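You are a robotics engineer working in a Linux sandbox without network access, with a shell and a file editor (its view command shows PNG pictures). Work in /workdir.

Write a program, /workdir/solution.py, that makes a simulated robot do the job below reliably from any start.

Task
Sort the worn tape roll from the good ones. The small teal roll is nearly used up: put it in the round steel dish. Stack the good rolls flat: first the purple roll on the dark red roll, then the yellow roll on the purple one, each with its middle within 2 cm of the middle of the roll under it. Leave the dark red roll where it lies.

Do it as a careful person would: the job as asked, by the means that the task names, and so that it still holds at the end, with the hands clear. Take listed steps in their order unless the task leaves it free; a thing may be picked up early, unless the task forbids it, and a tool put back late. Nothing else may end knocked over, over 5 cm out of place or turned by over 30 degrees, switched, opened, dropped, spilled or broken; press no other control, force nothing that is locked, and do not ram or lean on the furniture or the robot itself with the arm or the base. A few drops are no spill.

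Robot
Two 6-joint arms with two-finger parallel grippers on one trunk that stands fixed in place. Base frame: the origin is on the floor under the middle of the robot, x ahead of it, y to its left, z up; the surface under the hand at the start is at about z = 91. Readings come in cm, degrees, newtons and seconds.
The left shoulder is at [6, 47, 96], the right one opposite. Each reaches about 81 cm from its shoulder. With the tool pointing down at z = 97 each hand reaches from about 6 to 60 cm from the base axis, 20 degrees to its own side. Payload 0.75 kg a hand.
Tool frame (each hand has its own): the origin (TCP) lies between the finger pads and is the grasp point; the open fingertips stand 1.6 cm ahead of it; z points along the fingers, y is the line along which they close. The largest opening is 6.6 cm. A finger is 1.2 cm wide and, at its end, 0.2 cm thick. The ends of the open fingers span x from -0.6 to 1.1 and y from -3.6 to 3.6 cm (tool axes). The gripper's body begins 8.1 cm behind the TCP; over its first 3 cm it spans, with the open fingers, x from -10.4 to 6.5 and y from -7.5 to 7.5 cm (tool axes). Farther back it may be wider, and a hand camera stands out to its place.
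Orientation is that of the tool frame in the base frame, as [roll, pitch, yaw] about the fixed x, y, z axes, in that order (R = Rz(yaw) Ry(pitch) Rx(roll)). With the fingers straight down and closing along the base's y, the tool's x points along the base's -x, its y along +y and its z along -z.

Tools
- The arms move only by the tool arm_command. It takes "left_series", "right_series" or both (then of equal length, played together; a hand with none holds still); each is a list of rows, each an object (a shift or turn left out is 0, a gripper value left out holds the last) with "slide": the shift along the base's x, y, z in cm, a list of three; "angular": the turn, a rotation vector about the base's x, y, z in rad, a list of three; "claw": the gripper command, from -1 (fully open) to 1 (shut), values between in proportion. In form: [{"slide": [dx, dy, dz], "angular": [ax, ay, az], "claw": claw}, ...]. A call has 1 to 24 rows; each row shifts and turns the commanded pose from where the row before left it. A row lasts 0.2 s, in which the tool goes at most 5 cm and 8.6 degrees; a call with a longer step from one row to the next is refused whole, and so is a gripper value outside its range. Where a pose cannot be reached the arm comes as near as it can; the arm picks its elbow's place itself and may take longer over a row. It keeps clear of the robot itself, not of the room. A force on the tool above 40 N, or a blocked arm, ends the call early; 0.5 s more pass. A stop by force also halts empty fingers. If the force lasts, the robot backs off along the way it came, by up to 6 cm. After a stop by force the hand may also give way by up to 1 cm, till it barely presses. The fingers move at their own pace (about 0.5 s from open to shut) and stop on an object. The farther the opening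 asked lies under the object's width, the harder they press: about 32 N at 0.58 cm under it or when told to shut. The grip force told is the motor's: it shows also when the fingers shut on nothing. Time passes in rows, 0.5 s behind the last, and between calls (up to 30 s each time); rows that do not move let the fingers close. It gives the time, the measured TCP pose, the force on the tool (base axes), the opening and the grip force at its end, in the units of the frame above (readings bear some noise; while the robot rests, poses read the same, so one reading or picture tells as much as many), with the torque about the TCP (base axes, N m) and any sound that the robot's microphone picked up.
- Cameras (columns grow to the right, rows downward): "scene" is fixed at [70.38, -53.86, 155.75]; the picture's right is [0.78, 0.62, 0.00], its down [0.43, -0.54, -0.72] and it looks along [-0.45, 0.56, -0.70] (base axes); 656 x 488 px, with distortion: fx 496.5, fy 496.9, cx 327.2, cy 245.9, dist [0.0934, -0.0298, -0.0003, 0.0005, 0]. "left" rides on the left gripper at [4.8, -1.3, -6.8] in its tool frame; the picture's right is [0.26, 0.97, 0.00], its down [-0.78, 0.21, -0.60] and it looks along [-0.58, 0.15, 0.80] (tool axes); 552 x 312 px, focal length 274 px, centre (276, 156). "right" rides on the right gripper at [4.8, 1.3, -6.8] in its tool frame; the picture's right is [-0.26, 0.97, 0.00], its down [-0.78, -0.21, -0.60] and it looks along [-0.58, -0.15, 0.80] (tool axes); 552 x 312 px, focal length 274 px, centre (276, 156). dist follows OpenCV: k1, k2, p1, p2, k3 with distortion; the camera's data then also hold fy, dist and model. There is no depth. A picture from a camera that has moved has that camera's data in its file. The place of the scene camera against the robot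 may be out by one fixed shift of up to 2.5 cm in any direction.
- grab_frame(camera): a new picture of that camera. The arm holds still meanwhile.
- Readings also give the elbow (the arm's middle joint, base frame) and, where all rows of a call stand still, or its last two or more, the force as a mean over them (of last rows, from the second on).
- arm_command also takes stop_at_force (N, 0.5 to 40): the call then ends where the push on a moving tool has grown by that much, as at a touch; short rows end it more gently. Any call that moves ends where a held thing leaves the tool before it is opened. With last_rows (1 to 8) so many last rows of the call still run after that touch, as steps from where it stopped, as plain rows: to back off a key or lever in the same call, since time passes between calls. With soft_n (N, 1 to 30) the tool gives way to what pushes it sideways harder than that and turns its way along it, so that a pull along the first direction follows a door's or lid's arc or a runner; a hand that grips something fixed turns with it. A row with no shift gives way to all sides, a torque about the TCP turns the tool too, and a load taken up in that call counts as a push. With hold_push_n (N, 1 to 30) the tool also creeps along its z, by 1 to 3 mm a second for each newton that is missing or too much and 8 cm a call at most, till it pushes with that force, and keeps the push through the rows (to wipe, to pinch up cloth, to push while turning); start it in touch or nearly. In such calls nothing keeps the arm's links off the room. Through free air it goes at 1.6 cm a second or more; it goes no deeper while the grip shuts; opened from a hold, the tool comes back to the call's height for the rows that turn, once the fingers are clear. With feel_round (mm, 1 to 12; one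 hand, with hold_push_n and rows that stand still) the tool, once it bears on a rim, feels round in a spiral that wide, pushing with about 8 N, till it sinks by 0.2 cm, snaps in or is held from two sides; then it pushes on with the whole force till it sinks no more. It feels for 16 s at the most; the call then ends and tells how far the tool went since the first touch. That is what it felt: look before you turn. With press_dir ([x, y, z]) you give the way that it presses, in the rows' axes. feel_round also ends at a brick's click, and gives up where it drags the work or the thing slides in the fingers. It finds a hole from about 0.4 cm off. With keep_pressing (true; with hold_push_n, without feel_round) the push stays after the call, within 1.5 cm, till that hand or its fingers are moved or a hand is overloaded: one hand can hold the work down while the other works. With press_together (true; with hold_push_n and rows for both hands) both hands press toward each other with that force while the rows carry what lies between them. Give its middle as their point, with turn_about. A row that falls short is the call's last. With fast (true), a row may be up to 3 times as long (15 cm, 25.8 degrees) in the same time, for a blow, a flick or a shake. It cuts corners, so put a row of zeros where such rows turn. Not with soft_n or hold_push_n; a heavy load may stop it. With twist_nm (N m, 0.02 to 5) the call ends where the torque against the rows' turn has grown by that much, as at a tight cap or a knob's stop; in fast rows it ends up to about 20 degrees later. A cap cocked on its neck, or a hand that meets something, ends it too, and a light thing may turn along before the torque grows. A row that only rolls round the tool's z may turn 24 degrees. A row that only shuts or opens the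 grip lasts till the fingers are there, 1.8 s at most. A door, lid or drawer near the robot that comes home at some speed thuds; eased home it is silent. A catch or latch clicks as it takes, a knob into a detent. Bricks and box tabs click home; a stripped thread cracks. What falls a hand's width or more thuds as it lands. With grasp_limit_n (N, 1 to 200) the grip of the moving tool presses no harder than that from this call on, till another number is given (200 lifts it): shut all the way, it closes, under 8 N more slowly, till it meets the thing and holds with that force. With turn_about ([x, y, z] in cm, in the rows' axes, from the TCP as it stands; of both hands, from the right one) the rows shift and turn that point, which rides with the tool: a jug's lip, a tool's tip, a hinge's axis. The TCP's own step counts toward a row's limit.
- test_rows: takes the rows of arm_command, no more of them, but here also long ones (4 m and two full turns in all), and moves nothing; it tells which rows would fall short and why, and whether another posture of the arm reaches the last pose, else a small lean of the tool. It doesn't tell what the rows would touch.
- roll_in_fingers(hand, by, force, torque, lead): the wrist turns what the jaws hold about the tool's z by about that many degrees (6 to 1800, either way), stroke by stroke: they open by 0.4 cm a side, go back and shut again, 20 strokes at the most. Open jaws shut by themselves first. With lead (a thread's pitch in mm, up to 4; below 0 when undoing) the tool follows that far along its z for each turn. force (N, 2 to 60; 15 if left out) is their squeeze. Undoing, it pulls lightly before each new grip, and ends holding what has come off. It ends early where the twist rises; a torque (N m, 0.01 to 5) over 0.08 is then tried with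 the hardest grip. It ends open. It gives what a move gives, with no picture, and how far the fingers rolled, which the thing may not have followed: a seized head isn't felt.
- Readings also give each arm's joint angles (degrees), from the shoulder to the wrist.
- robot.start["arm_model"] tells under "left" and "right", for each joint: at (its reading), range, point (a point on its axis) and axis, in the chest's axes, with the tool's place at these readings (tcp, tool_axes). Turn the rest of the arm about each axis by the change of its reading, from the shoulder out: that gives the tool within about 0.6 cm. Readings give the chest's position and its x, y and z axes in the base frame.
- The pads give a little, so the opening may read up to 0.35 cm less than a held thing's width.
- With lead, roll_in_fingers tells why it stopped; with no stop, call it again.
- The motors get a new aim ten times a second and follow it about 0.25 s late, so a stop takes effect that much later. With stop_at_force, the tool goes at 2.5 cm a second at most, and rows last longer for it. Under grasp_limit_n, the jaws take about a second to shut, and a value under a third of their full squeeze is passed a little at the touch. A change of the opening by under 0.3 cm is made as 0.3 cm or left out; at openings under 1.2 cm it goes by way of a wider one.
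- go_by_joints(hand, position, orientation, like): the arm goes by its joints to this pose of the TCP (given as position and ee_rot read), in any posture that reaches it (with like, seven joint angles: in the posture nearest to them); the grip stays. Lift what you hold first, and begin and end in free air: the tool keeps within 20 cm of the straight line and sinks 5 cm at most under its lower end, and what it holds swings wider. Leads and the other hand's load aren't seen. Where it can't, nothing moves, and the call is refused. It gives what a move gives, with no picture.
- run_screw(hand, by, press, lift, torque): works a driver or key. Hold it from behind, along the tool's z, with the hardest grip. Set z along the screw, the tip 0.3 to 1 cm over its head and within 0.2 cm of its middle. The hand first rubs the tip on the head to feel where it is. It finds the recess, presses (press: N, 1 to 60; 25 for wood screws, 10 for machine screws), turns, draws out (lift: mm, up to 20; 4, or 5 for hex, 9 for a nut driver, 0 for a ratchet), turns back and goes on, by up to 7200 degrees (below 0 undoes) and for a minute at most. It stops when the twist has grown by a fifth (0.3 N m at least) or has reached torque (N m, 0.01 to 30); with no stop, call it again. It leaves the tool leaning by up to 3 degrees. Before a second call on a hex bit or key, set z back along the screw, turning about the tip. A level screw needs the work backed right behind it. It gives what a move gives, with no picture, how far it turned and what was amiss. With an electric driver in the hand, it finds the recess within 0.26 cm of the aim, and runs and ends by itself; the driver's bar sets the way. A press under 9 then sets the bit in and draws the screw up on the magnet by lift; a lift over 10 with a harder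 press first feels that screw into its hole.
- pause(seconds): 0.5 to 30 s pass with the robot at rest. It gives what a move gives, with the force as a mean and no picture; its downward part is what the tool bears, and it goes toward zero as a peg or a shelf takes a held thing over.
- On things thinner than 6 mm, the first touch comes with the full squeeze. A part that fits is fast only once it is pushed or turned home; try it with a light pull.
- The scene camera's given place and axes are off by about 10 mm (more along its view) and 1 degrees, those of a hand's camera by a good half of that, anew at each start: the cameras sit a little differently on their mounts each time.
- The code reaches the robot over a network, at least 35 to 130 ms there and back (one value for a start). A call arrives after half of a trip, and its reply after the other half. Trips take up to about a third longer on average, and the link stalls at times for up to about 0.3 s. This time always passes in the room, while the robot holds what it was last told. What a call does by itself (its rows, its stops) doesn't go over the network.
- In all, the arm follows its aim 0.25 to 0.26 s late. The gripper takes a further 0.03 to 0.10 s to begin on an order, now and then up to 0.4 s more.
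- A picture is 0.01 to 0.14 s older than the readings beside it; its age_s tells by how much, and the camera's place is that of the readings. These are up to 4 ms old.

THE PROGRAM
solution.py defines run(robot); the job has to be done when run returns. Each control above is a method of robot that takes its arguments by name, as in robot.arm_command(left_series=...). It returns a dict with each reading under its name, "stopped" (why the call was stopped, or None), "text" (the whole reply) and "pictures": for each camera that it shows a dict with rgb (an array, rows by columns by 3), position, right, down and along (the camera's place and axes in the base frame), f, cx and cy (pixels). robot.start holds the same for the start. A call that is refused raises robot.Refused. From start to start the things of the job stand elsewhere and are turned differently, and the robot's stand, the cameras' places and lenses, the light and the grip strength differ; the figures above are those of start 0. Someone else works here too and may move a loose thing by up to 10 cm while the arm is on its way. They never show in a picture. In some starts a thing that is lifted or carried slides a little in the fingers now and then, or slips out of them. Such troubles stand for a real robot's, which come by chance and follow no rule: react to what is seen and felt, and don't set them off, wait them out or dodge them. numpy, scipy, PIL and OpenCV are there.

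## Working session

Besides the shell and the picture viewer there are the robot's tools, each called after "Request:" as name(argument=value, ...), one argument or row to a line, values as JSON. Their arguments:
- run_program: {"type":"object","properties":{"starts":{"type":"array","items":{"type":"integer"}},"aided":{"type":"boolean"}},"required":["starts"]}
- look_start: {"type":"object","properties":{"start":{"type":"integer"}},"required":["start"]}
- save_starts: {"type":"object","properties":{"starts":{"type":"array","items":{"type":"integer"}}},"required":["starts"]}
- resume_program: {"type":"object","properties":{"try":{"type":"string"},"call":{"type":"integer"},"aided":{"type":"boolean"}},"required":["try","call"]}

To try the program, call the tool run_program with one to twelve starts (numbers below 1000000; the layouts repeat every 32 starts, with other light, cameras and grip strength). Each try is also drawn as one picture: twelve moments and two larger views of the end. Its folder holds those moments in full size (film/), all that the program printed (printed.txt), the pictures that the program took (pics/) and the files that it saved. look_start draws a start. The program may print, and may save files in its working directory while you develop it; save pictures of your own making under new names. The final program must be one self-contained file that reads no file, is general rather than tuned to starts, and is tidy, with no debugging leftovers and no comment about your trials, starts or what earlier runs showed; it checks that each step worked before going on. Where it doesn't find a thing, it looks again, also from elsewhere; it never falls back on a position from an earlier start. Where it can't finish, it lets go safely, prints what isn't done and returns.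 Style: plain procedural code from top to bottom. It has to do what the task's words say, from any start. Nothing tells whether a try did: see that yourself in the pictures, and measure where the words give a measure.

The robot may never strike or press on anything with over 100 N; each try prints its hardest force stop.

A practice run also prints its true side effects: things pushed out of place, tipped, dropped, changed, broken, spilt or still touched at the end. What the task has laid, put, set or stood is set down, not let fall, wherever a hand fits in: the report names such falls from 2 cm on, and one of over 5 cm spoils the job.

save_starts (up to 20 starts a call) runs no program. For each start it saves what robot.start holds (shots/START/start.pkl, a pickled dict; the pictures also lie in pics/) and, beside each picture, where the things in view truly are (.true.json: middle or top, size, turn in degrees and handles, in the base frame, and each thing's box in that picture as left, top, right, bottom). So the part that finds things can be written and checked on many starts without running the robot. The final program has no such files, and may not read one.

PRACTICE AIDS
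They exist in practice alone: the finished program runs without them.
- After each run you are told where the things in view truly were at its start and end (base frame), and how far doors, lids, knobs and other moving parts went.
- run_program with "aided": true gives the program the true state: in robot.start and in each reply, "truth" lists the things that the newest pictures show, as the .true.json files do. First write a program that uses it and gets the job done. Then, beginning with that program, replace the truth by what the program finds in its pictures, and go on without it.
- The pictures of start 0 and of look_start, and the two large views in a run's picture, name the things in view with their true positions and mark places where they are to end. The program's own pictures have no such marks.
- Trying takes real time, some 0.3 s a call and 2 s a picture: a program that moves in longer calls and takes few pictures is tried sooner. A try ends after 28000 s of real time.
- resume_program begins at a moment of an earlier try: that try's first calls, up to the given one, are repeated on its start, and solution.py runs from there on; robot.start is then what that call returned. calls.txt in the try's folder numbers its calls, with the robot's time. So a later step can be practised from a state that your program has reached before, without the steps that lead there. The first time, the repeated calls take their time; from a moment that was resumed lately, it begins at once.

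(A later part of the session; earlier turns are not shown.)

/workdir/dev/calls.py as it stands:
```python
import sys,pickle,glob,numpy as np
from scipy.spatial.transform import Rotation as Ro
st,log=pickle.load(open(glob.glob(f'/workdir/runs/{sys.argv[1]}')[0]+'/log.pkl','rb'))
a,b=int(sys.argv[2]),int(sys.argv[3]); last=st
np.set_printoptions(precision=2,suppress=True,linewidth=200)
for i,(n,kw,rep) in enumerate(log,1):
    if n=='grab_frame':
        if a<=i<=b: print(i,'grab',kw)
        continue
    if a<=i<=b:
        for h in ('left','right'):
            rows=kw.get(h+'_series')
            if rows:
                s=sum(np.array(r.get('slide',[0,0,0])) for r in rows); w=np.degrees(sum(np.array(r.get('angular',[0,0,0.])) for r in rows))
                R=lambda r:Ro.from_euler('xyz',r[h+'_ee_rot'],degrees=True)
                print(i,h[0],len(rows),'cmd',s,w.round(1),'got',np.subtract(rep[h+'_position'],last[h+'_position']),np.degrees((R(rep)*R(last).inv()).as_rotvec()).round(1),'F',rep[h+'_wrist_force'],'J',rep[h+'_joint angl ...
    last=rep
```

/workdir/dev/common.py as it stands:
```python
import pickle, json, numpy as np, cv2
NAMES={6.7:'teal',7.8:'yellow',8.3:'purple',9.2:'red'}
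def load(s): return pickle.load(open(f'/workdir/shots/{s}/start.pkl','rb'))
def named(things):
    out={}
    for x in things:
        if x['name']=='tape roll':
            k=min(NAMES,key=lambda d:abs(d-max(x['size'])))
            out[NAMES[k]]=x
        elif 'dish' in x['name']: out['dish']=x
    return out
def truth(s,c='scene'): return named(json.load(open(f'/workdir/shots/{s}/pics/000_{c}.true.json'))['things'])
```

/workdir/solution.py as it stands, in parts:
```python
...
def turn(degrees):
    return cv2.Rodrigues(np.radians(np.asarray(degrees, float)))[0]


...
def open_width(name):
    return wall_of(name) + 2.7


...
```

```bash
cd /workdir && cut -c1-260 runs/008_start10/trace.txt | grep -v "descend" | sed -n 1,140p | awk 'NR>=14' | head -100
```

```text
32s #22 p6 left e[0.2 0.1 0.3 -0.5 -0.1 -1.4] teal* 63/0 x (41.8,15.8,99.8;-0,2) d(0.3,-0.0,0.2) T1
32s #23 p7 right e[0.1 -0.3 0.5 3.4 3.8 -1.4] teal* 74/7 x3 (41.7,15.9,99.7;-0,1) d(0.2,0.1,0.1) T1  yellow(no) 33/33 x1098 (62.3,18.3,93.8;1,1) d(17.4,43.3,0.4)  red 27/0 x0 (45.3,-7.6,93.4|0.2,2,-2) d(0.3,0.4,0.0)  dish 46/0 x0 (41.3,15.4,95.2|0.0,0,0) d(0.5
32s #23 aim [0.2 -0.1 0.0 0.0 0.0] open [6.6, 1.32]
43s #35 p8 left e[0.1 0.2 0.2 -0.9 -0.8 -1.5] teal* 56/13 x (42.0,15.6,94.9;-0,-2) d(0.1,0.1,0.1) T1
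43s #35 lowered True [0.1 -0.1 0.1 -0.2 -1.8] open [6.6, 1.32]
43s #35 let go teal open [6.6, 1.32]
49s #39 p9 left e[0.1 0.2 0.1 -1.1 -0.6 -1.5] teal 63/0 x0 (42.1,15.7,94.8|0.1,1,-1) d(0.2,0.2,0.0)
53s #42 p10 right e[0.2 -0.6 0.6 4.0 4.7 -1.5] teal 76/55 x7 (42.2,16.0,94.8|-1.4,-0,-4) d(0.3,0.5,0.0)  red 35/0 x1 (45.1,-7.6,93.4|0.6,1,-0) d(0.1,0.4,0.0)  dish 62/0 x0 (41.1,15.6,95.2|0.0,0,0) d(0.3,0.3,0.0)
59s #46 p11 left e[0.1 0.7 0.2 -1.3 -1.8 0.1] teal 77/46 x4 (42.3,15.9,94.8|-0.9,3,2) d(0.4,0.4,0.0)  purple 45/2 x1 (33.1,-16.5,93.4|0.6,2,-0) d(0.5,-0.2,0.0)  dish 60/0 x0 (41.1,15.4,95.2|0.0,0,0) d(0.3,0.1,0.0)
62s #48 p12 right e[0.1 -0.8 0.1 3.8 3.8 -1.2] yellow 27/4 x2 (45.9,-24.6,93.4|0.4,4,0) d(1.0,0.4,0.0)  purple 41/35 x1 (33.2,-16.4,93.4|0.2,-2,4) d(0.6,-0.1,0.0)  red 120/6 x2 (45.2,-7.6,93.4|0.6,-1,1) d(0.2,0.4,0.0)
64s #50 p13 right e[0.2 -0.8 -0.1 3.3 4.5 -1.4] yellow 32/6 x4 (45.7,-24.6,93.4|1.2,1,1) d(0.8,0.4,0.0)  purple 139/0 x1 (33.1,-16.3,93.4|-0.1,-1,-2) d(0.5,-0.0,0.0)
64s #50 plan purple red True {cost=21.00 hand=right skew=20 lean=15} [45.2 -7.7 95.8 0.0 0.0] open [6.6, 6.6]
69s #54 p14 right e[0.3 -0.9 0.0 2.0 4.7 -1.9] purple 95/0 x4 (33.0,-16.2,93.4|-0.1,3,-1) d(0.4,0.1,0.0)
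75s #61 p15 right e[0.3 -1.0 0.1 1.2 4.8 -1.9] purple 82/8 x2 (33.0,-16.2,93.4|-0.1,2,0) d(0.4,0.1,0.0)
75s #61 grip off [-0.4 0.0 -0.1] open [4.41, 6.6]
77s #62 pick purple True open [1.77, 6.6]
80s #65 p16 right e[0.3 -1.0 0.1 1.2 4.8 -1.9] purple* 45/10 x (33.4,-15.9,97.8;1,-0) d(0.4,0.1,0.0) T1
86s #69 p17 right e[0.3 -1.0 0.1 1.2 4.8 -1.9] purple* 45/7 x (45.3,-7.6,97.6;-0,-0) d(0.3,0.1,0.0)
86s #70 p18 left e[0.2 0.7 0.3 -1.1 -2.0 -0.1] purple* 89/0 x0 (45.2,-7.5,97.6;0,-1) d(0.2,0.2,0.0)  teal 36/2 x0 (42.3,15.9,94.8|-0.2,-2,1) d(0.4,0.4,0.0)  red 20/3 x1 (45.2,-7.7,93.4|-0.9,-1,-1) d(0.2,0.3,0.0)
86s #70 aim [0.0 -0.1 0.0 0.0 0.0] open [1.77, 6.6]
93s #78 p19 right e[0.3 -0.9 0.1 1.4 4.5 -1.9] purple* 45/6 x (45.4,-7.6,95.8;0,-1) d(0.2,0.2,-0.0)
93s #78 lowered True [0.2 0.1 -0.0 0.4 -0.6] open [1.77, 6.6]
93s #78 let go purple open [1.77, 6.6]
99s #83 p20 right e[0.3 -0.9 0.1 1.0 5.0 -1.9] purple 85/5 x0 (45.5,-7.7,95.8|0.0,1,-1) d(0.3,0.1,0.0)
105s #87 p21 left e[0.2 0.8 0.3 -1.5 -1.8 0.3] purple 142/1 x1 (45.6,-7.6,95.8|0.1,1,-0) d(0.4,0.2,0.0)  teal 32/2 x0 (42.2,15.8,94.8|-0.2,-1,1) d(0.3,0.3,0.0)  yellow 115/6 x2 (45.5,-24.9,93.4|-0.3,1,-1) d(0.6,0.1,0.0)  red 26/4 x0 (45.3,-7.8,93.4|-0.3,-2,-1)
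109s #90 p22 right e[0.4 -0.6 0.8 6.4 3.0 -0.4] purple 137/0 x9 (45.5,-7.7,95.8|-2.3,-6,2) d(0.3,0.1,0.0)  teal 92/30 x2 (42.3,15.8,94.8|0.3,-3,-3) d(0.4,0.3,0.0)  yellow 56/8 x3 (45.4,-24.9,93.4|-0.8,4,0) d(0.5,0.1,0.0)  red 31/1 x0 (45.3,-7.8,93.4|0.1,-1,-1)
112s #92 p23 right e[0.1 -0.8 0.3 3.7 4.4 -2.4] purple 112/2 x8 (45.5,-7.6,95.8|1.2,1,-3) d(0.3,0.2,0.0)  yellow 50/3 x5 (45.5,-24.8,93.4|-0.2,4,0) d(0.6,0.2,0.0)  red 20/0 x0 (45.4,-7.8,93.4|0.3,-0,-0) d(0.4,0.2,0.0)
114s #94 p24 right e[0.2 -0.7 0.3 4.5 3.9 -3.5] yellow 92/42 x64,54 (45.1,-25.5,93.0;18,6) d(0.2,-0.5,-0.4)  red 22/0 x2 (45.3,-7.9,93.4|-0.1,-1,-1) d(0.3,0.1,0.0)
114s #94 plan yellow purple True {cost=21.00 hand=right skew=20 lean=15} [45.5 -7.6 98.2 0.0 0.0] open [6.57, 6.6]
118s #98 p25 right e[0.2 -0.7 0.4 3.9 3.8 -3.5] yellow 66/18 x1 (45.2,-25.3,93.4|-0.1,2,-0) d(0.3,-0.3,0.0)
126s #106 p26 right e[0.2 -0.8 0.2 3.4 4.2 -3.7] yellow 61/19 x3 (45.2,-25.1,93.4|0.3,2,-1) d(0.3,-0.1,0.0)
126s #106 grip off [-0.1 0.2 0.2] open [4.26, 6.6]
127s #107 pick yellow True open [1.35, 6.6]
131s #110 p27 right e[0.2 -0.8 0.2 3.4 4.2 -3.7] yellow* 57/6 x (45.1,-25.2,100.2;1,0) d(0.4,-0.2,0.1) T1
138s #115 p28 right e[0.2 -0.8 0.2 3.4 4.2 -3.7] yellow* 50/8 x (45.8,-7.6,99.8;1,-2) d(0.2,0.1,0.1) T2
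138s #116 p29 left e[0.0 0.7 0.3 -1.4 -2.4 -0.3] yellow* 66/23 x0 (45.8,-7.5,99.8;1,-2) d(0.2,0.2,0.1) T2  purple 30/3 x0 (45.5,-7.6,95.8|0.4,0,0) d(0.3,0.2,0.0)  teal 40/3 x1 (42.5,15.8,94.8|-0.2,-2,2) d(0.6,0.3,0.0)  red 26/4 x2 (45.4,-7.9,93.4|-1.1,-6,-2) d
138s #116 aim [0.0 -0.0 0.0 0.0 0.0] open [1.35, 6.6]
146s #125 p30 right e[0.2 -0.8 0.2 3.5 4.3 -3.7] yellow* 52/7 x (45.8,-7.6,98.2;3,-1) d(0.2,0.1,0.0) T1
146s #125 lowered True [0.3 0.1 0.0 2.7 -1.5] open [1.32, 6.6]
146s #125 let go yellow open [1.32, 6.6]
147s #126 TRUTH purple moved [45.2, -7.8, 94.6] -> [43.8, -7.2, 94.6] tilt 0
147s #126 TRUTH yellow moved [45.6, -7.7, 97.0] -> [44.4, -7.2, 97.0] tilt 0
150s #129 p31 right e[0.3 -0.9 0.2 2.0 4.8 -3.7] yellow 86/19 x2 (44.7,-7.1,98.2|0.0,3,-1) d(0.4,0.2,0.0)
153s #131 p32 left e[0.1 0.9 0.2 -2.1 -2.2 -0.2] yellow 128/16 x3 (44.7,-7.2,98.2|0.1,4,-1) d(0.4,0.1,0.0)  purple 32/3 x14,1 (44.2,-7.2,95.8|0.2,-0,-5) d(0.5,0.1,0.0)  teal 35/7 x1 (42.4,15.7,94.8|-0.5,-3,1) d(0.5,0.2,0.0)
158s #134 p33 right e[0.3 -0.8 0.5 6.7 3.5 -0.7] yellow 117/25 x7 (44.6,-7.2,98.2|-1.9,-7,2) d(0.3,0.1,0.0)  purple 32/4 x1 (44.1,-7.2,95.8|-0.6,2,-2) d(0.4,0.1,0.0)  teal 80/39 x3 (42.6,15.8,94.8|0.8,-2,-1) d(0.7,0.3,0.0)  red 30/1 x0 (45.4,-8.0,93.4|0.3,1,0)
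160s #136 p34 right e[0.0 -1.4 0.0 6.3 3.3 -0.9] yellow 96/35 x9 (44.7,-7.0,98.2|0.7,-2,1) d(0.4,0.3,0.0)  purple 20/1 x1 (44.2,-7.0,95.8|-0.5,-0,2) d(0.5,0.3,0.0)
160s #136 plan yellow red False {cost=21.00 hand=right skew=20 lean=15} [46.0 -20.0 93.4 0.0 0.0] open [6.6, 6.6]
165s #140 p35 right e[0.1 -1.1 0.1 3.1 3.8 -0.5] yellow 88/7 x10 (44.7,-7.1,98.2|-0.2,7,-1) d(0.4,0.2,0.0)
169s #145 p36 right e[0.2 -1.1 0.1 2.0 4.6 -0.4] yellow 73/17 x3 (44.6,-7.1,98.2|-0.1,3,-1) d(0.3,0.2,0.0)
169s #145 grip off [-0.2 0.0 -0.1] open [4.29, 6.6]
170s #146 pick yellow True open [1.2, 6.6]
172s #148 p37 right e[0.2 -1.1 0.1 2.0 4.6 -0.4] yellow* 54/5 x (44.7,-7.1,99.9;1,1) d(0.3,0.1,0.0) T1
187s #164 p38 right e[0.2 -1.1 0.1 2.0 4.6 -0.4] yellow* 51/6 x (46.2,-19.8,93.6;1,1) d(0.3,0.1,0.2) T1
187s #164 lowered True [0.2 0.2 0.2 0.6 1.4] open [1.2, 6.6]
187s #164 let go yellow open [1.2, 6.6]
196s #171 p39 right e[0.4 -0.9 0.1 2.9 4.8 -0.8] yellow 52/5 x23,22 (46.9,-21.1,91.7;-9,10) d(0.9,-0.9,-1.7)  purple 139/2 x1 (44.0,-7.3,95.8|0.0,-1,-1) d(0.3,0.0,0.0)
198s #173 p40 right e[0.3 -0.9 0.2 2.1 4.7 -1.0] yellow 25/2 x7 (46.9,-20.8,93.4|-2.9,-1,4) d(0.9,-0.6,0.0)  purple 130/2 x1 (44.1,-7.4,95.8|0.3,-1,-1) d(0.4,-0.1,0.0)
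198s #173 plan purple red True {cost=21.00 hand=right skew=20 lean=15} [45.4 -8.0 95.8 0.0 0.0] open [6.6, 6.6]
202s #177 p41 right e[0.3 -1.1 0.1 1.7 5.2 -1.6] purple 93/2 x1 (44.1,-7.3,95.8|0.1,1,-1) d(0.4,0.0,0.0)
208s #184 p42 right e[0.3 -1.1 0.1 1.3 5.4 -1.6] purple 74/5 x0 (44.1,-7.3,95.8|0.0,1,-0) d(0.4,0.0,0.0)
208s #184 grip off [-0.1 0.1 0.1] open [4.41, 6.6]
210s #185 pick purple True open [1.8, 6.6]
212s #188 p43 right e[0.3 -1.1 0.1 1.3 5.4 -1.6] purple* 48/6 x (44.3,-7.1,97.2;-0,-0) d(0.4,0.0,0.0) T1
217s #191 p44 right e[0.3 -1.1 0.1 1.3 5.4 -1.6] purple* 50/6 x (45.3,-7.9,97.7;0,-0) d(0.4,0.0,0.1)
217s #192 p45 left e[0.2 0.8 0.2 -1.9 -2.3 -0.5] purple* 90/2 x0 (45.3,-7.8,97.7;0,-0) d(0.4,0.1,-0.0)  teal 35/3 x0 (42.5,15.7,94.8|0.1,-1,0) d(0.6,0.2,0.0)  red 22/3 x2 (45.3,-8.0,93.4|-1.0,-4,-2) d(0.3,-0.0,0.0)
217s #192 aim [-0.0 -0.0 0.0 0.0 0.0] open [1.8, 6.6]
224s #201 p46 right e[0.3 -1.1 0.1 1.3 5.2 -1.6] purple* 46/7 x (45.6,-8.0,95.9;0,-1) d(0.3,0.1,0.1) T1
224s #201 lowered True [0.2 0.0 0.1 0.4 -1.0] open [1.8, 6.6]
224s #201 let go purple open [1.8, 6.6]
230s #206 p47 right e[0.3 -1.1 0.1 1.0 5.4 -1.6] purple 88/2 x0 (45.6,-8.1,95.8|0.1,1,-0) d(0.3,0.0,0.0)
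236s #210 p48 left e[0.3 0.8 0.2 -2.1 -1.8 -0.1] purple 132/0 x1 (45.7,-8.1,95.8|0.3,1,-1) d(0.4,0.0,0.0)  yellow 118/9 x1 (46.6,-20.7,93.4|-0.1,0,-1) d(0.6,-0.5,0.0)  teal 29/0 x0 (42.4,15.6,94.8|-0.1,-0,1) d(0.5,0.1,0.0)  red 28/3 x0 (45.4,-8.0,93.4|-0.3,-2,
240s #213 p49 right e[0.4 -0.9 0.6 6.7 2.8 -0.6] purple 138/1 x9 (45.7,-8.1,95.8|-2.4,-5,3) d(0.4,-0.0,0.0)  yellow 60/7 x1 (46.5,-20.5,93.4|-0.2,2,1) d(0.5,-0.3,0.0)  teal 101/27 x2 (42.5,15.6,94.8|0.0,-3,-3) d(0.6,0.1,0.0)  red 28/2 x0 (45.4,-8.1,93.4|0.1,-1
243s #215 p50 right e[0.2 -1.3 0.1 5.0 3.9 -0.7] purple 112/3 x7 (45.7,-8.0,95.8|1.1,1,-1) d(0.4,0.1,0.0)  yellow 54/1 x36,33 (47.1,-20.6,90.7;-8,11) d(1.1,-0.4,-2.7)  red 24/0 x1 (45.5,-7.9,93.4|0.2,0,0) d(0.5,0.1,0.0)
245s #217 p51 right e[0.4 -1.1 0.1 4.9 3.6 -3.6] purple 34/1 x4 (45.7,-8.1,95.8|0.2,0,-1) d(0.4,-0.0,0.0)  yellow 89/47 x0 (46.6,-20.4,93.4|-0.1,0,1) d(0.6,-0.2,0.0)  red 20/4 x0 (45.4,-8.0,93.4|0.3,0,-2) d(0.4,-0.0,0.0)
245s #217 plan yellow purple True {cost=21.00 hand=right skew=20 lean=15} [45.7 -8.1 98.2 0.0 0.0] open [6.6, 6.6]
249s #221 p52 right e[0.4 -1.0 0.1 3.7 3.9 -3.7] yellow 77/16 x2 (46.6,-20.4,93.4|-0.0,4,-1) d(0.6,-0.2,0.0)
254s #227 p53 right e[0.5 -1.0 0.1 3.0 4.3 -3.6] yellow 63/23 x1 (46.6,-20.4,93.4|-0.0,2,-1) d(0.6,-0.2,0.0)
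254s #227 grip off [-0.2 0.0 -0.1] open [4.29, 6.6]
256s #228 pick yellow True open [1.23, 6.6]
259s #231 p54 right e[0.5 -1.0 0.2 3.3 4.5 -3.6] yellow* 59/5 x (46.9,-20.1,100.2;1,0) d(0.6,-0.1,0.1) T1  purple 20/4 x1 (45.7,-8.2,95.8|-0.2,1,-0) d(0.4,-0.1,0.0)
267s #236 p55 right e[0.5 -1.0 0.2 3.3 4.5 -3.6] yellow* 53/9 x (45.8,-7.9,99.8;0,-0) d(0.5,0.1,0.0) T2
267s #237 p56 left e[0.4 0.8 0.2 -2.0 -1.9 -0.7] yellow* 82/13 x0 (45.7,-7.9,99.8;1,-1) d(0.4,0.1,0.0) T2  purple 29/1 x1 (45.7,-8.2,95.8|0.8,1,0) d(0.4,-0.1,0.0)  teal 32/5 x0 (42.7,15.6,94.8|-0.2,-1,1) d(0.8,0.1,0.0)  red 25/2 x1 (45.4,-8.1,93.4|-0.9,-5,-1) 
267s #237 aim [0.0 -0.0 0.0 0.0 0.0] open [1.23, 6.6]
274s #245 p57 right e[0.4 -0.9 0.2 3.4 4.3 -3.9] yellow* 51/10 x (45.9,-8.1,98.3;2,-0) d(0.4,-0.0,0.1) T1
274s #245 lowered True [0.2 0.1 0.1 2.3 -0.2] open [1.23, 6.6]
274s #245 let go yellow open [1.23, 6.6]
277s #248 p58 right e[0.4 -0.9 0.2 2.5 4.5 -3.9] yellow 80/13 x1 (46.0,-8.1,98.2|0.0,2,-1) d(0.5,-0.0,0.0)  red 38/0 x447,393 (43.1,-4.3,84.7;-52,-23) d(-1.9,3.7,-8.7)
280s #250 p59 left e[0.4 0.9 0.1 -2.5 -1.8 -0.6] yellow 124/16 x2 (45.9,-8.2,98.2|0.1,3,-1) d(0.4,-0.1,0.0)  purple(no) 28/2 x214,220 (45.6,-7.7,96.7;0,-0) d(0.3,0.4,0.9)  teal 28/8 x0 (42.6,15.6,94.8|-0.5,-2,1) d(0.7,0.1,0.0)  red(no) 28/3 x19 (45.5,-8.5,92.5
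284s #253 p60 right e[0.3 -0.9 0.3 6.9 3.1 -0.8] yellow 117/22 x7 (45.9,-8.2,98.2|-1.7,-6,2) d(0.4,-0.1,0.0)  purple 29/1 x15,4 (46.3,-6.9,93.4|2.7,1,-1) d(1.0,1.2,-2.4)  teal 80/41 x2 (42.8,15.6,94.8|0.7,-2,-1) d(0.9,0.1,0.0)  red 33/1 x16,0 (45.5,-8.1,93.4|-
287s #255 p61 right e[0.3 -0.9 0.3 6.9 3.1 -0.8] yellow(no) 83/48 x43,36 (46.3,-7.3,98.6;3,9) d(0.8,0.8,0.4)
287s #255 search yellow open [6.6, 6.6]
290s #257 p62 scene e[-0.9 2.2 1.7 -0.9 0.2 -0.4] yellow 131/9 x1 (45.6,-11.2,95.8|1.7,1,-1) d(0.1,-3.1,-2.4)  teal 93/38 x6 (42.5,15.6,94.8|-1.7,4,-1) d(0.6,0.1,0.0)  red 31/8 x0 (45.5,-8.0,93.4|-0.4,-1,1) d(0.5,-0.0,0.0)
293s #259 p63 right e[0.5 -0.8 -0.1 4.2 4.1 -1.3] yellow 64/17 x34,23 (45.9,-7.3,98.8;-0,2) d(0.4,0.8,0.6)  purple 22/3 x2 (45.9,-7.5,95.8|-0.1,0,-5) d(0.6,0.6,0.0)  red 24/8 x17,12 (45.6,-7.6,93.4|1.1,7,-1) d(0.6,0.4,0.0)
293s #259 plan yellow red False {cost=21.00 hand=right skew=20 lean=15} [36.0 0.0 93.4 0.0 0.0] open [6.6, 6.6]
298s #263 p64 right e[0.4 -0.5 0.1 1.3 3.8 -1.0] yellow 79/11 x4 (46.2,-7.6,98.2|-0.3,5,0) d(0.7,0.5,0.0)
300s #266 p65 right e[0.5 -0.5 0.1 1.1 4.4 -1.1] yellow 81/13 x0 (46.1,-7.6,98.2|0.0,1,-1) d(0.6,0.5,0.0)
308s #275 p66 right e[0.5 -0.5 0.1 1.1 4.8 -1.2] yellow 80/11 x1 (46.1,-7.6,98.2|0.0,0,-1) d(0.6,0.5,0.0)
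308s #275 grip off [-0.1 -0.0 -0.2] open [4.29, 6.6]
310s #276 pick yellow True open [1.32, 6.6]
312s #279 p67 right e[0.5 -0.5 0.1 1.1 4.8 -1.2] yellow* 52/10 x (46.1,-7.3,99.8;-0,0) d(0.5,0.6,0.0)
```

```bash
cd /workdir/dev && python3 lg.py 008_start10:24:yellow 008_start10:61:yellow 008_start10:39:yellow 008_start10:58:red && python3 calls.py 008_start10 117 129 | cut -c1-200
```

```text
008_start10:24:yellow right ('89/45', array([ 45.3, -25.2,  93.3,  11.6,  10.2])) [ 44.9 -25.   93.4   0.    0. ]
008_start10:61:yellow right ('81/50', array([46.2, -7.2, 98.6, -1.8,  3.9])) [45.5 -8.1 98.2  0.   0. ]
008_start10:39:yellow right ('53/4', array([ 47. , -20.8,  91.6,  -8.5,  10.7])) [ 46.  -20.2  93.4   0.    0. ]
008_start10:58:red right None [45.  -8.  93.4  0.   0. ]
117 r 2 cmd [-0.32 -0.11 -0.88] [-0.7  2.  -0.4] got [-0.42 -0.05 -0.77] [-1.   2.  -0.1] F [-17.8, -19.1, -7.7] J [49.0, 31.5, 0.0, 60.2, -0.4, 76.2, 159.4] 
118 r 1 cmd [ 0.18 -0.03 -0.4 ] [ 0.1 -0.1 -0.5] got [0.17 0.19 0.06] [ 0.5 -0.4 -0.1] F [-0.1, 0.6, 5.2] J [49.0, 31.6, 0.0, 60.1, -0.4, 75.4, 159.6] 
119 r 1 cmd [ 0.01 -0.22 -0.44] [-0.4  0.4 -0.3] got [ 0.11 -0.23 -0.44] [-0.2  0.2 -0.3] F [2.7, 3.8, 5.5] J [48.7, 31.7, 0.0, 60.8, -0.4, 75.0, 159.6] 
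120 r 1 cmd [ 0.   0.  -0.3] [0. 0. 0.] got [ 0.   -0.01 -0.14] [ 0.  -0.  -0.1] F [3.8, 5.1, 6.5] J [48.7, 31.7, 0.0, 61.0, -0.4, 74.8, 159.7] 
121 r 1 cmd [ 0.   0.  -0.3] [0. 0. 0.] got [ 0.09  0.07 -0.15] [ 0.3 -0.1  0. ] F [8.0, 10.1, 11.9] J [48.7, 31.7, 0.0, 61.3, -0.3, 74.1, 159.7] 
122 r 1 cmd [ 0.   0.  -0.3] [0. 0. 0.] got [ 0.02  0.   -0.03] [ 0.2 -0.2 -0.1] F [12.5, 13.4, 17.4] J [48.6, 31.5, 0.0, 61.8, -0.3, 73.6, 159.7] 
123 r 1 cmd [ 0.   0.  -0.3] [0. 0. 0.] got [0.01 0.01 0.  ] [ 0.2 -0.2 -0. ] F [11.7, 12.0, 19.1] J [48.6, 31.3, 0.0, 62.1, -0.3, 73.2, 159.7] 
124 r 1 cmd [0.   0.   0.34] [0. 0. 0.] got [0. 0. 0.] [ 0.1  0.1 -0.1] F [-5.3, -6.3, 5.7] J [48.6, 31.3, 0.0, 62.1, -0.2, 73.1, 159.8] 
125 grab {'camera': 'right'}
126 r 2 cmd [0 0 0] [0. 0. 0.] got [-0.02 -0.1  -0.04] [-0.4  0.1 -0.1] F [-10.4, -12.4, 2.2] J [48.6, 31.3, 0.0, 62.1, -0.4, 73.5, 160.0] 
127 r 6 cmd [0. 0. 5.] [0. 0. 0.] got [-0.16 -0.15  4.04] [-1.   0.8 -0. ] F [-16.7, -19.0, -9.1] J [48.7, 32.1, 0.0, 52.9, -0.4, 83.2, 159.9] 
128 r 3 cmd [0.16 0.15 0.96] [ 0.9 -0.9 -0.1] got [0.19 0.23 0.8 ] [ 0.8 -0.7  0. ] F [-15.8, -18.9, -10.3] J [48.7, 32.1, 0.0, 51.5, -0.4, 83.6, 159.9] 
129 grab {'camera': 'right'}
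```

View /workdir/dev/m.png

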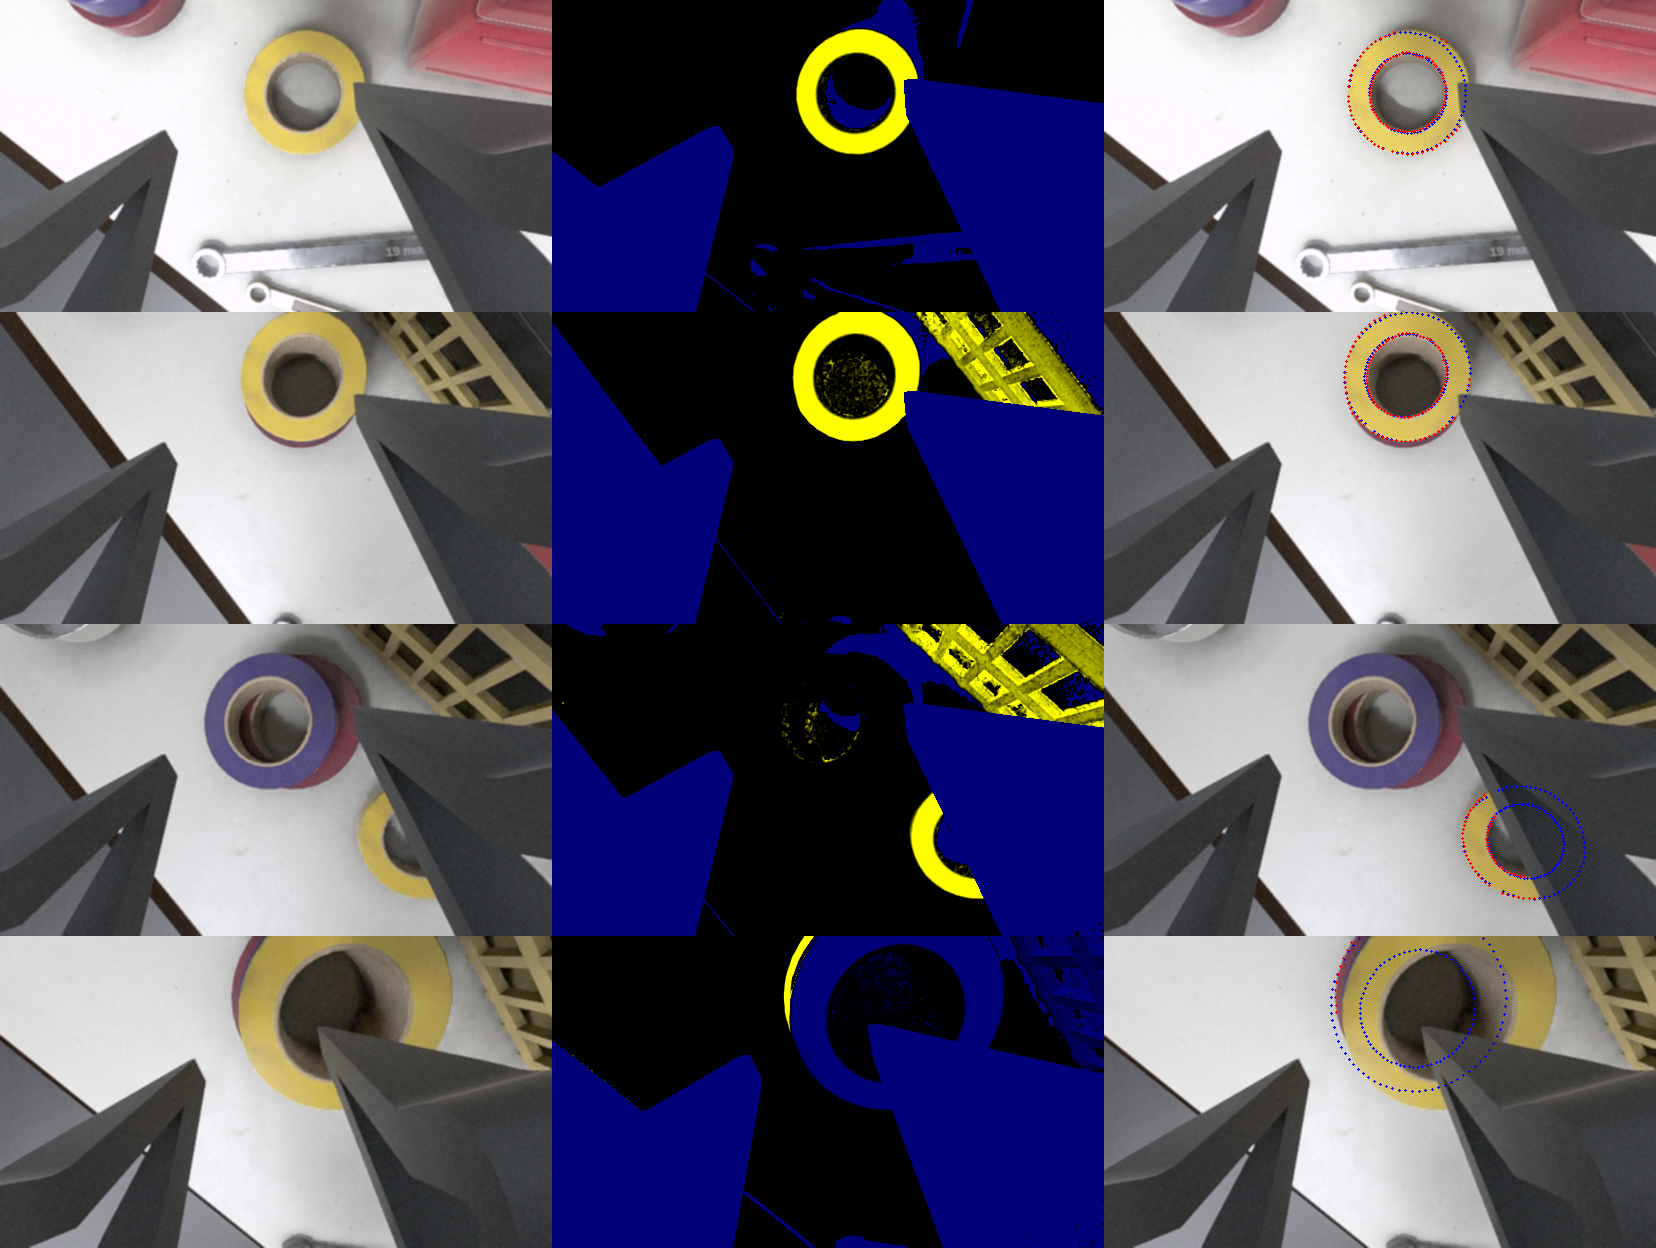

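```bash
cd /workdir/dev && cat radii.py; cat > depth.py <<'EOF'
import sys,re,glob,pickle,numpy as np
sys.path.insert(0,'/workdir')
import solution as S
for d in sorted(glob.glob('/workdir/runs/'+sys.argv[1]+'*/')):
    st,log=pickle.load(open(d+'log.pkl','rb')); L=open(d+'trace.txt').read().split('\n'); out=[]
    for k,l in enumerate(L):
        if ' lowered ' in l:
            p=L[k-1]; m=re.match(r'\S+ #(\d+) p\d+ (\w+) e\[(.*?)\] (\w+)\* \S+ \S+ \(([-\d.]+),([-\d.]+),([-\d.]+);([-\d]+),([-\d]+)',p)
            if not m: continue
            i=int(m[1]); h=m[2]; e=np.array(m[3].split(),float); rep=log[i-2][2]; z=float(m[7])
            ax=S.turn(e[3:])@S.Rotation.from_euler('xyz',rep[h+'_ee_rot'],degrees=True).as_matrix(); pos=rep[h+'_position']+e[:3]
            c=S.FINGER_CORNERS-[0,(6.6-S.open_width(m[4]))/2,0]
            dep=[z-(pos+(c*mm)@ax.T)[:,2].min() for mm in ([1,1,1],[1,-1,1])]
            after=log[i][2] if i<len(log) else rep
            out.append(f"{m[4][0]}{h[0]} {dep[0]:.2f},{dep[1]:.2f} sink {rep[h+'_position'][2]-after[h+'_position'][2]:.2f}")
    print(d.split('/')[-2],' | '.join(out))
EOF
python3 depth.py 008
```

```text
from lg import *
import collections
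from scipy.optimize import least_squares
res=collections.defaultdict(list)
for run in ('007_start4','007_start5','007_start13','007_start28'):
    r=Run(run)
    for i in range(1,len(r.pics)):
        line=r.lines[i]
        src,rgb,cam,m,truth=r.get(i)
        if src=='scene': continue
        for name in S.ROLLS:
            q=re.search(name+r'\*? (\d+)/(\d+)',line)
            if not q or int(q.group(1))<40 or name not in truth: continue
            t=truth[name]
            if name=='teal' and t['centre'][2]>93: continue
            if any(o!=name and o!='dish' and truth[o]['centre'][2]>t['centre'][2]+1 and S.apart(truth[o]['centre'],t['centre'])<8 for o in truth): continue
            g=np.r_[np.add(t['centre'],[0,0,1.2]),0,0]
            R0=dict(S.ROLLS[name]); fit=S.fit_roll(cam,m,name,g)
            if not fit: continue
            x=np.r_[fit['pose'],R0['outer']]
            rng=np.linalg.norm(g[:3]-cam['at'])
            for reach in (10,5,3):
                S.ROLLS[name]['outer']=x[5]; ed=S.roll_edges(cam,m,name,x[:5],reach)
                def f(x):
                    S.ROLLS[name]['outer']=x[5]
                    return np.r_[S.edge_errors(cam,name,x[:5],ed),x[3:5]/4]
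                o=least_squares(f,x,loss='soft_l1'); x=o.x
            S.ROLLS[name].update(R0)
            res[name].append((rng,x[5],x[2]-g[2],x[3],x[4],np.median(np.abs(o.fun)),run[9:],i,src))
for name,v in res.items():
    print(name,S.ROLLS[name])
    a=np.array([w[:6] for w in v])
    for lo,hi in ((0,11),(11,16),(16,26),(26,60)):
        k=(a[:,0]>lo)&(a[:,0]<=hi)
        if k.any(): print('  range',lo,hi,k.sum(),'outer %.3f+-%.3f dz %.2f+-%.2f tilt %.1f,%.1f +-%.1f,%.1f res %.2f'%(a[k,1].mean(),a[k,1].std(),a[k,2].mean(),a[k,2].std(),a[k,3].mean(),a[k,4].mean(),a[k,3].std(),a[k,4].std(),a[k,5].mean()))
    if name=='yellow':
        for w in v:
            if w[0]<16: print('     ',np.round(w[:6],2),w[6:])
008_start10 tl 1.88,1.77 sink -0.02 | pr 2.01,2.01 sink 0.13 | yr 2.28,2.24 sink 0.04 | yr 1.99,2.10 sink 0.32 | pr 2.25,2.25 sink 0.52 | yr 1.98,2.00 sink 0.59 | yr 1.82,1.87 sink 0.28 | yr 2.21,2.13 sink 0.00
008_start11 tl 2.21,2.13 sink 0.30 | pr 1.85,1.80 sink -0.01 | yr 2.33,2.34 sink -0.01
008_start12 tl 1.84,1.87 sink -0.04 | pr 2.07,1.98 sink 0.12 | tl 2.11,1.99 sink -0.02 | yr 0.49,0.82 sink 0.23
008_start3 tl 2.21,2.14 sink 0.26 | pr 2.00,2.02 sink 0.05 | yr 1.98,2.02 sink 0.44
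008_start6 tl 2.04,1.97 sink 0.48 | pr 1.95,1.93 sink 0.34 | yr 1.92,1.81 sink 0.09
008_start7 tl 2.15,2.08 sink 0.32 | pr 2.01,1.98 sink 0.37 | yr 2.03,2.12 sink 0.05
008_start8 tl 1.94,1.98 sink 0.35 | pr 1.93,1.89 sink -0.03 | yr 2.06,2.08 sink 0.00
008_start9 tl 1.70,1.85 sink 0.48 | pr 1.97,1.83 sink 0.04 | yr 1.85,1.73 sink 0.42
```

```bash
cd /workdir && cut -c1-250 runs/008_start12/trace.txt | grep -v "descend" | awk 'NR>=30' | head -60; grep -n -B3 -A12 STOP runs/008_start9/trace.txt | cut -c1-220
```

```text
66s #52 plan purple red True {cost=21.00 hand=right skew=20 lean=15} [45.5 -7.9 95.8 0.0 0.0] open [6.61, 6.61]
70s #56 p16 right e[0.3 -0.0 -0.1 -1.4 -3.2 2.5] purple 87/1 x1 (30.0,-16.7,93.4|0.1,0,-1) d(0.2,0.1,0.0)
76s #63 p17 right e[0.3 0.0 -0.1 -1.6 -2.9 2.5] purple 68/0 x0 (30.0,-16.7,93.4|-0.0,0,-1) d(0.2,0.1,0.0)
76s #63 grip off [0.0 -0.1 0.1] open [4.41, 6.61]
77s #64 pick purple True open [1.63, 6.61]
80s #67 p18 right e[0.3 0.0 -0.1 -1.6 -2.9 2.5] purple* 39/2 x (30.0,-16.2,97.7;-0,-1) d(0.1,0.1,-0.0) T1
87s #71 p19 right e[0.3 0.0 -0.1 -1.6 -2.9 2.5] purple* 41/0 x (45.4,-7.8,97.4;1,-1) d(0.1,0.0,-0.0) T1
87s #72 p20 left e[-0.0 0.5 0.2 -0.6 -2.2 1.0] purple* 82/2 x1 (45.5,-7.7,97.5;1,-1) d(0.2,0.1,0.1) T1  red 25/1 x1 (45.3,-7.9,93.4|-0.6,-3,-0) d(0.3,0.1,0.0)
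87s #72 aim [-0.1 0.0 0.0 0.0 0.0] open [1.63, 6.61]
92s #78 p21 right e[0.4 0.1 0.0 -1.2 -2.9 2.6] purple* 40/0 x (45.4,-8.0,95.8;0,-1) d(0.2,0.1,0.0)
92s #78 lowered True [0.1 -0.1 0.0 0.4 -1.1] open [1.63, 6.61]
92s #78 let go purple open [1.63, 6.61]
97s #83 p22 right e[0.4 0.1 -0.0 -1.5 -2.5 2.6] purple 78/2 x0 (45.4,-8.1,95.8|0.1,1,-1) d(0.2,0.0,0.0)
102s #86 p23 left e[-0.0 0.5 0.0 -0.9 -2.0 0.9] purple 144/0 x2 (45.5,-8.0,95.8|0.5,2,0) d(0.3,0.1,0.0)  yellow 111/4 x0 (42.4,-28.4,93.4|-0.2,0,0) d(0.2,-0.2,0.0)  red 25/3 x0 (45.3,-7.9,93.4|-0.4,-3,-1) d(0.3,0.1,0.0)
106s #89 p24 right e[0.1 0.2 -0.3 -3.8 -4.0 1.8] purple 137/0 x2 (45.5,-8.1,95.8|0.8,-0,2) d(0.3,0.0,0.0)  teal 30/14 x14,11 (39.5,19.4,93.4|4.7,-1,-4) d(0.3,0.4,-1.4)  yellow 76/23 x4 (42.9,-28.3,93.4|-0.7,-1,1) d(0.7,-0.1,0.0)  red 32/2 x0 (45.4,-8
109s #91 p25 left e[-0.2 0.6 0.4 -1.9 -2.6 1.6] teal 75/27 x4 (39.5,19.3,94.8|-0.8,8,1) d(0.3,0.3,0.0)  dish 74/0 x0 (38.1,18.1,95.2|0.0,0,0) d(0.4,0.3,0.0)
110s #93 p26 left e[-0.2 0.6 0.4 -2.0 -2.7 1.6] teal 72/20 x19,1 (39.5,19.3,94.8|0.1,1,2) d(0.3,0.3,0.0)
110s #93 plan teal dish True {cost=21.00 hand=left skew=20 lean=15} [38.1 18.1 94.8 0.0 0.0] open [6.61, 6.61]
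114s #96 p27 left e[0.1 0.3 0.1 -1.7 -1.9 0.9] teal 59/8 x3 (39.3,19.5,94.8|0.4,-1,-1) d(0.1,0.5,0.0)
118s #102 p28 left e[0.1 0.3 0.1 -0.9 -1.7 0.8] teal 67/16 x1 (39.3,19.5,94.8|0.0,-2,-1) d(0.1,0.5,0.0)
118s #102 grip off [0.0 0.1 -0.1] open [6.61, 4.1]
120s #103 pick teal True open [6.61, 1.37]
123s #106 p29 left e[0.1 0.3 0.1 -0.9 -1.7 0.8] teal* 60/2 x (39.3,19.0,99.5;-0,2) d(0.1,0.5,0.0) T1
130s #111 p30 left e[0.1 0.3 0.1 -0.9 -1.7 0.8] teal* 58/1 x (38.5,18.4,99.5;-0,-1) d(0.0,0.5,0.1) T3
130s #112 p31 right e[0.1 0.3 -0.1 -1.5 -3.7 1.7] teal* 88/7 x1 (38.5,18.4,99.5;-1,-1) d(0.0,0.5,0.1) T3  dish 52/0 x0 (37.9,18.1,95.2|0.0,0,0) d(0.2,0.3,0.0)
130s #112 aim [-0.1 -0.1 0.0 0.0 0.0] open [6.61, 1.37]
139s #123 p32 left e[0.1 0.3 0.1 -1.1 -1.9 0.8] teal* 54/0 x (38.7,18.2,94.9;-0,-1) d(0.1,0.6,0.0) T2
139s #123 lowered True [0.2 -0.3 0.1 -0.0 -1.4] open [6.61, 1.37]
139s #123 let go teal open [6.61, 1.37]
145s #127 p33 left e[0.1 0.3 0.1 -1.1 -2.0 0.8] teal 64/0 x0 (38.7,18.1,94.8|0.0,-0,0) d(0.2,0.5,0.0)
149s #130 p34 right e[0.1 0.1 0.0 -0.8 -3.4 1.3] teal 78/48 x3 (38.7,18.3,94.8|-1.1,-1,-2) d(0.2,0.7,0.0)  dish 62/0 x0 (37.9,18.3,95.2|0.0,0,0) d(0.2,0.5,0.0)
154s #133 p35 left e[-0.1 0.7 0.2 -0.3 -2.5 0.8] teal 79/28 x5 (38.8,18.1,94.8|-0.4,2,3) d(0.3,0.5,0.0)  dish 69/0 x0 (38.0,18.1,95.2|0.0,0,0) d(0.3,0.3,0.0)
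156s #135 p36 right e[0.2 0.1 -0.1 -2.2 -3.7 2.6] purple 116/6 x1 (45.5,-8.0,95.8|0.3,-1,1) d(0.3,0.1,0.0)  yellow 73/16 x3 (42.7,-28.4,93.4|-0.9,3,-1) d(0.5,-0.2,0.0)  red 27/0 x0 (45.4,-8.0,93.4|0.2,0,-0) d(0.4,-0.0,0.0)
159s #137 p37 right e[0.0 -0.1 -0.2 -2.5 -4.8 2.7] yellow 115/29 x3 (42.9,-28.2,93.4|0.0,-0,3) d(0.7,0.0,0.0)
159s #137 plan yellow purple True {cost=21.00 hand=right skew=20 lean=15} [45.5 -8.0 98.2 0.0 0.0] open [6.61, 6.57]
163s #141 p38 right e[0.3 -0.1 -0.2 -3.3 -3.9 3.3] yellow 82/11 x2 (42.7,-28.2,93.4|0.0,2,-2) d(0.5,-0.0,0.0)
169s #149 p39 right e[0.4 -0.1 -0.1 -2.8 -3.1 3.2] yellow 67/6 x1 (42.6,-28.2,93.4|-0.0,-1,-2) d(0.4,0.0,0.0)
169s #149 grip off [-0.1 -0.2 -0.2] open [4.29, 6.57]
171s #150 pick yellow True open [1.56, 6.57]
174s #153 p40 right e[0.4 -0.1 -0.1 -2.8 -3.1 3.2] yellow* 58/0 x (42.8,-27.9,98.5;7,2) d(0.4,-0.1,0.1) T8
182s #158 p41 right e[0.4 -0.1 -0.1 -2.8 -3.1 3.2] yellow* 50/7 x (45.4,-8.1,99.5;0,-1) d(0.3,-0.2,-0.1) T2
182s #159 p42 left e[-0.1 0.6 -0.0 -1.5 -2.6 0.7] yellow* 96/10 x2 (45.4,-7.9,99.6;1,-1) d(0.3,-0.0,-0.1) T2  purple 31/0 x0 (45.5,-8.0,95.8|0.5,2,-0) d(0.3,0.1,0.0)  red 26/1 x1 (45.3,-8.0,93.4|-0.5,-4,-2) d(0.3,0.0,0.0)
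182s #159 aim [0.0 0.0 0.0 0.0 0.0] open [1.25, 6.57]
188s #167 p43 right e[0.4 -0.0 -0.0 -1.8 -2.9 3.3] yellow* 52/4 x (45.5,-7.7,98.1;1,-2) d(0.2,0.0,-0.1)
188s #167 lowered True [0.1 0.3 -0.1 0.5 -1.6] open [1.25, 6.57]
188s #167 let go yellow open [1.25, 6.57]
191s #170 p44 right e[0.4 -0.0 -0.1 -2.5 -4.1 3.3] yellow 77/18 x1 (45.8,-7.9,98.2|-0.1,1,3) d(0.5,-0.2,0.0)
194s #172 p45 left e[-0.1 0.7 -0.1 -2.1 -2.3 1.1] yellow 129/13 x2 (45.7,-7.8,98.2|0.2,2,-1) d(0.4,-0.1,0.0)  purple 27/4 x0 (45.5,-8.1,95.8|0.3,1,1) d(0.3,0.0,0.0)  red 27/3 x1 (45.3,-8.1,93.4|-0.6,-5,-2) d(0.3,-0.1,0.0)
199s #175 p46 right e[0.2 -0.5 -0.5 -1.7 -3.4 1.6] yellow 115/29 x4 (45.7,-7.7,98.2|0.4,-3,1) d(0.4,-0.0,0.0)  teal 95/26 x3 (38.8,18.2,94.8|-0.7,-3,-1) d(0.3,0.6,0.0)  purple 31/1 x0 (45.5,-8.0,95.8|0.4,-0,1) d(0.3,0.1,0.0)  red 31/3 x0 (45.4,-8.0,9
201s #177 p47 left e[-0.3 1.0 -0.0 -1.4 -2.7 1.4] teal 77/29 x1 (38.8,18.1,94.8|-0.2,0,1) d(0.3,0.5,0.0)  dish 67/0 x0 (38.1,18.0,95.2|0.0,0,0) d(0.4,0.2,0.0)
205s #179 p48 right e[0.3 -0.5 -0.1 0.1 -2.9 1.3] teal 78/47 x3 (38.8,18.1,94.8|-1.7,-0,-2) d(0.3,0.5,0.0)  dish 57/0 x0 (38.1,18.0,95.2|0.0,0,0) d(0.4,0.2,0.0)
208s #181 p49 left e[-0.3 1.0 -0.1 -2.6 -2.4 1.6] yellow 126/15 x1 (45.7,-7.6,98.2|0.1,3,-1) d(0.4,0.1,0.0)  purple 27/2 x0 (45.5,-8.0,95.8|0.4,1,1) d(0.3,0.1,0.0)  red 26/4 x2 (45.4,-8.0,93.4|-0.6,-9,-2) d(0.4,-0.0,0.0)
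211s #183 p50 right e[0.2 -0.7 -0.6 -1.3 -3.6 1.6] yellow 119/25 x2 (45.7,-7.6,98.2|0.9,-0,2) d(0.4,0.1,0.0)  teal 94/28 x1 (38.8,18.1,94.8|0.6,-2,-0) d(0.3,0.5,0.0)  purple 32/0 x0 (45.6,-8.0,95.8|0.4,-1,0) d(0.4,0.1,0.0)  red 30/4 x0 (45.4,-8.0,93.
214s #184 cpu 20.4
11-22s #16 p4 left e[0.1 -0.3 0.3 -1.7 -0.9 -0.5] teal 101/0 x2 (30.0,3.5,93.4|-0.0,-0,-2) d(0.4,-0.1,0.0)
12-22s #16 grip off [-0.2 -0.1 -0.1] open [6.6, 4.09]
13-24s #17 pick teal True open [6.6, 1.29]
14:26s #18 STOP stopped in row 7 (left hand): the held thing left the tool; the commanded pose is now the measured one
15-26s #18 let go teal open [6.6, 0.0]
16-38s #25 p5 left e[0.1 0.0 0.4 -2.4 -2.4 0.4] teal 111/14 x5 (29.3,1.6,93.4|-0.8,2,3) d(1.2,0.1,0.0)  dish 70/0 x1 (36.7,28.1,95.2|0.0,0,0) d(0.8,0.4,0.0)
17-41s #27 p6 left e[0.1 0.0 0.4 -2.5 -4.1 0.2] teal 127/15 x2 (29.3,1.7,93.4|-0.2,-1,5) d(1.2,0.2,0.0)
18-41s #27 plan teal dish True {cost=21.00 hand=left skew=20 lean=15} [36.8 28.1 94.8 0.0 0.0] open [6.6, 6.6]
19-45s #30 p7 left e[0.2 -0.0 0.3 -1.9 -1.8 -0.5] teal 107/1 x4 (28.9,1.8,93.4|0.3,-1,-4) d(0.8,0.3,0.0)
20-      descend 3.9>1.78f3 2.1>1.34f1 0.8>0.54f0 0.2>0.13f1
21-49s #35 p8 left e[0.3 -0.0 0.3 -1.8 -0.7 -0.4] teal 98/1 x2 (28.8,1.7,93.4|0.0,-0,-2) d(0.7,0.2,0.0)
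22-49s #35 grip off [-0.2 0.0 -0.1] open [6.6, 4.09]
23-50s #36 pick teal True open [6.6, 1.45]
24-54s #39 p9 left e[0.3 -0.0 0.3 -1.8 -0.7 -0.4] teal* 80/1 x (28.9,1.2,99.5;-1,-1) d(0.6,0.2,0.0) T1
25-63s #44 p10 left e[0.3 -0.0 0.3 -1.8 -0.7 -0.4] teal* 75/2 x (37.2,28.6,99.2;-2,-2) d(0.6,0.2,0.1) T3
26-63s #45 p11 right e[0.1 0.3 0.1 2.1 -1.6 -1.3] teal* 78/5 x1 (37.1,28.7,99.1;-3,-2) d(0.5,0.3,0.0) T3  dish 49/0 x0 (36.8,28.2,95.2|0.0,0,0) d(0.9,0.5,0.0)
```

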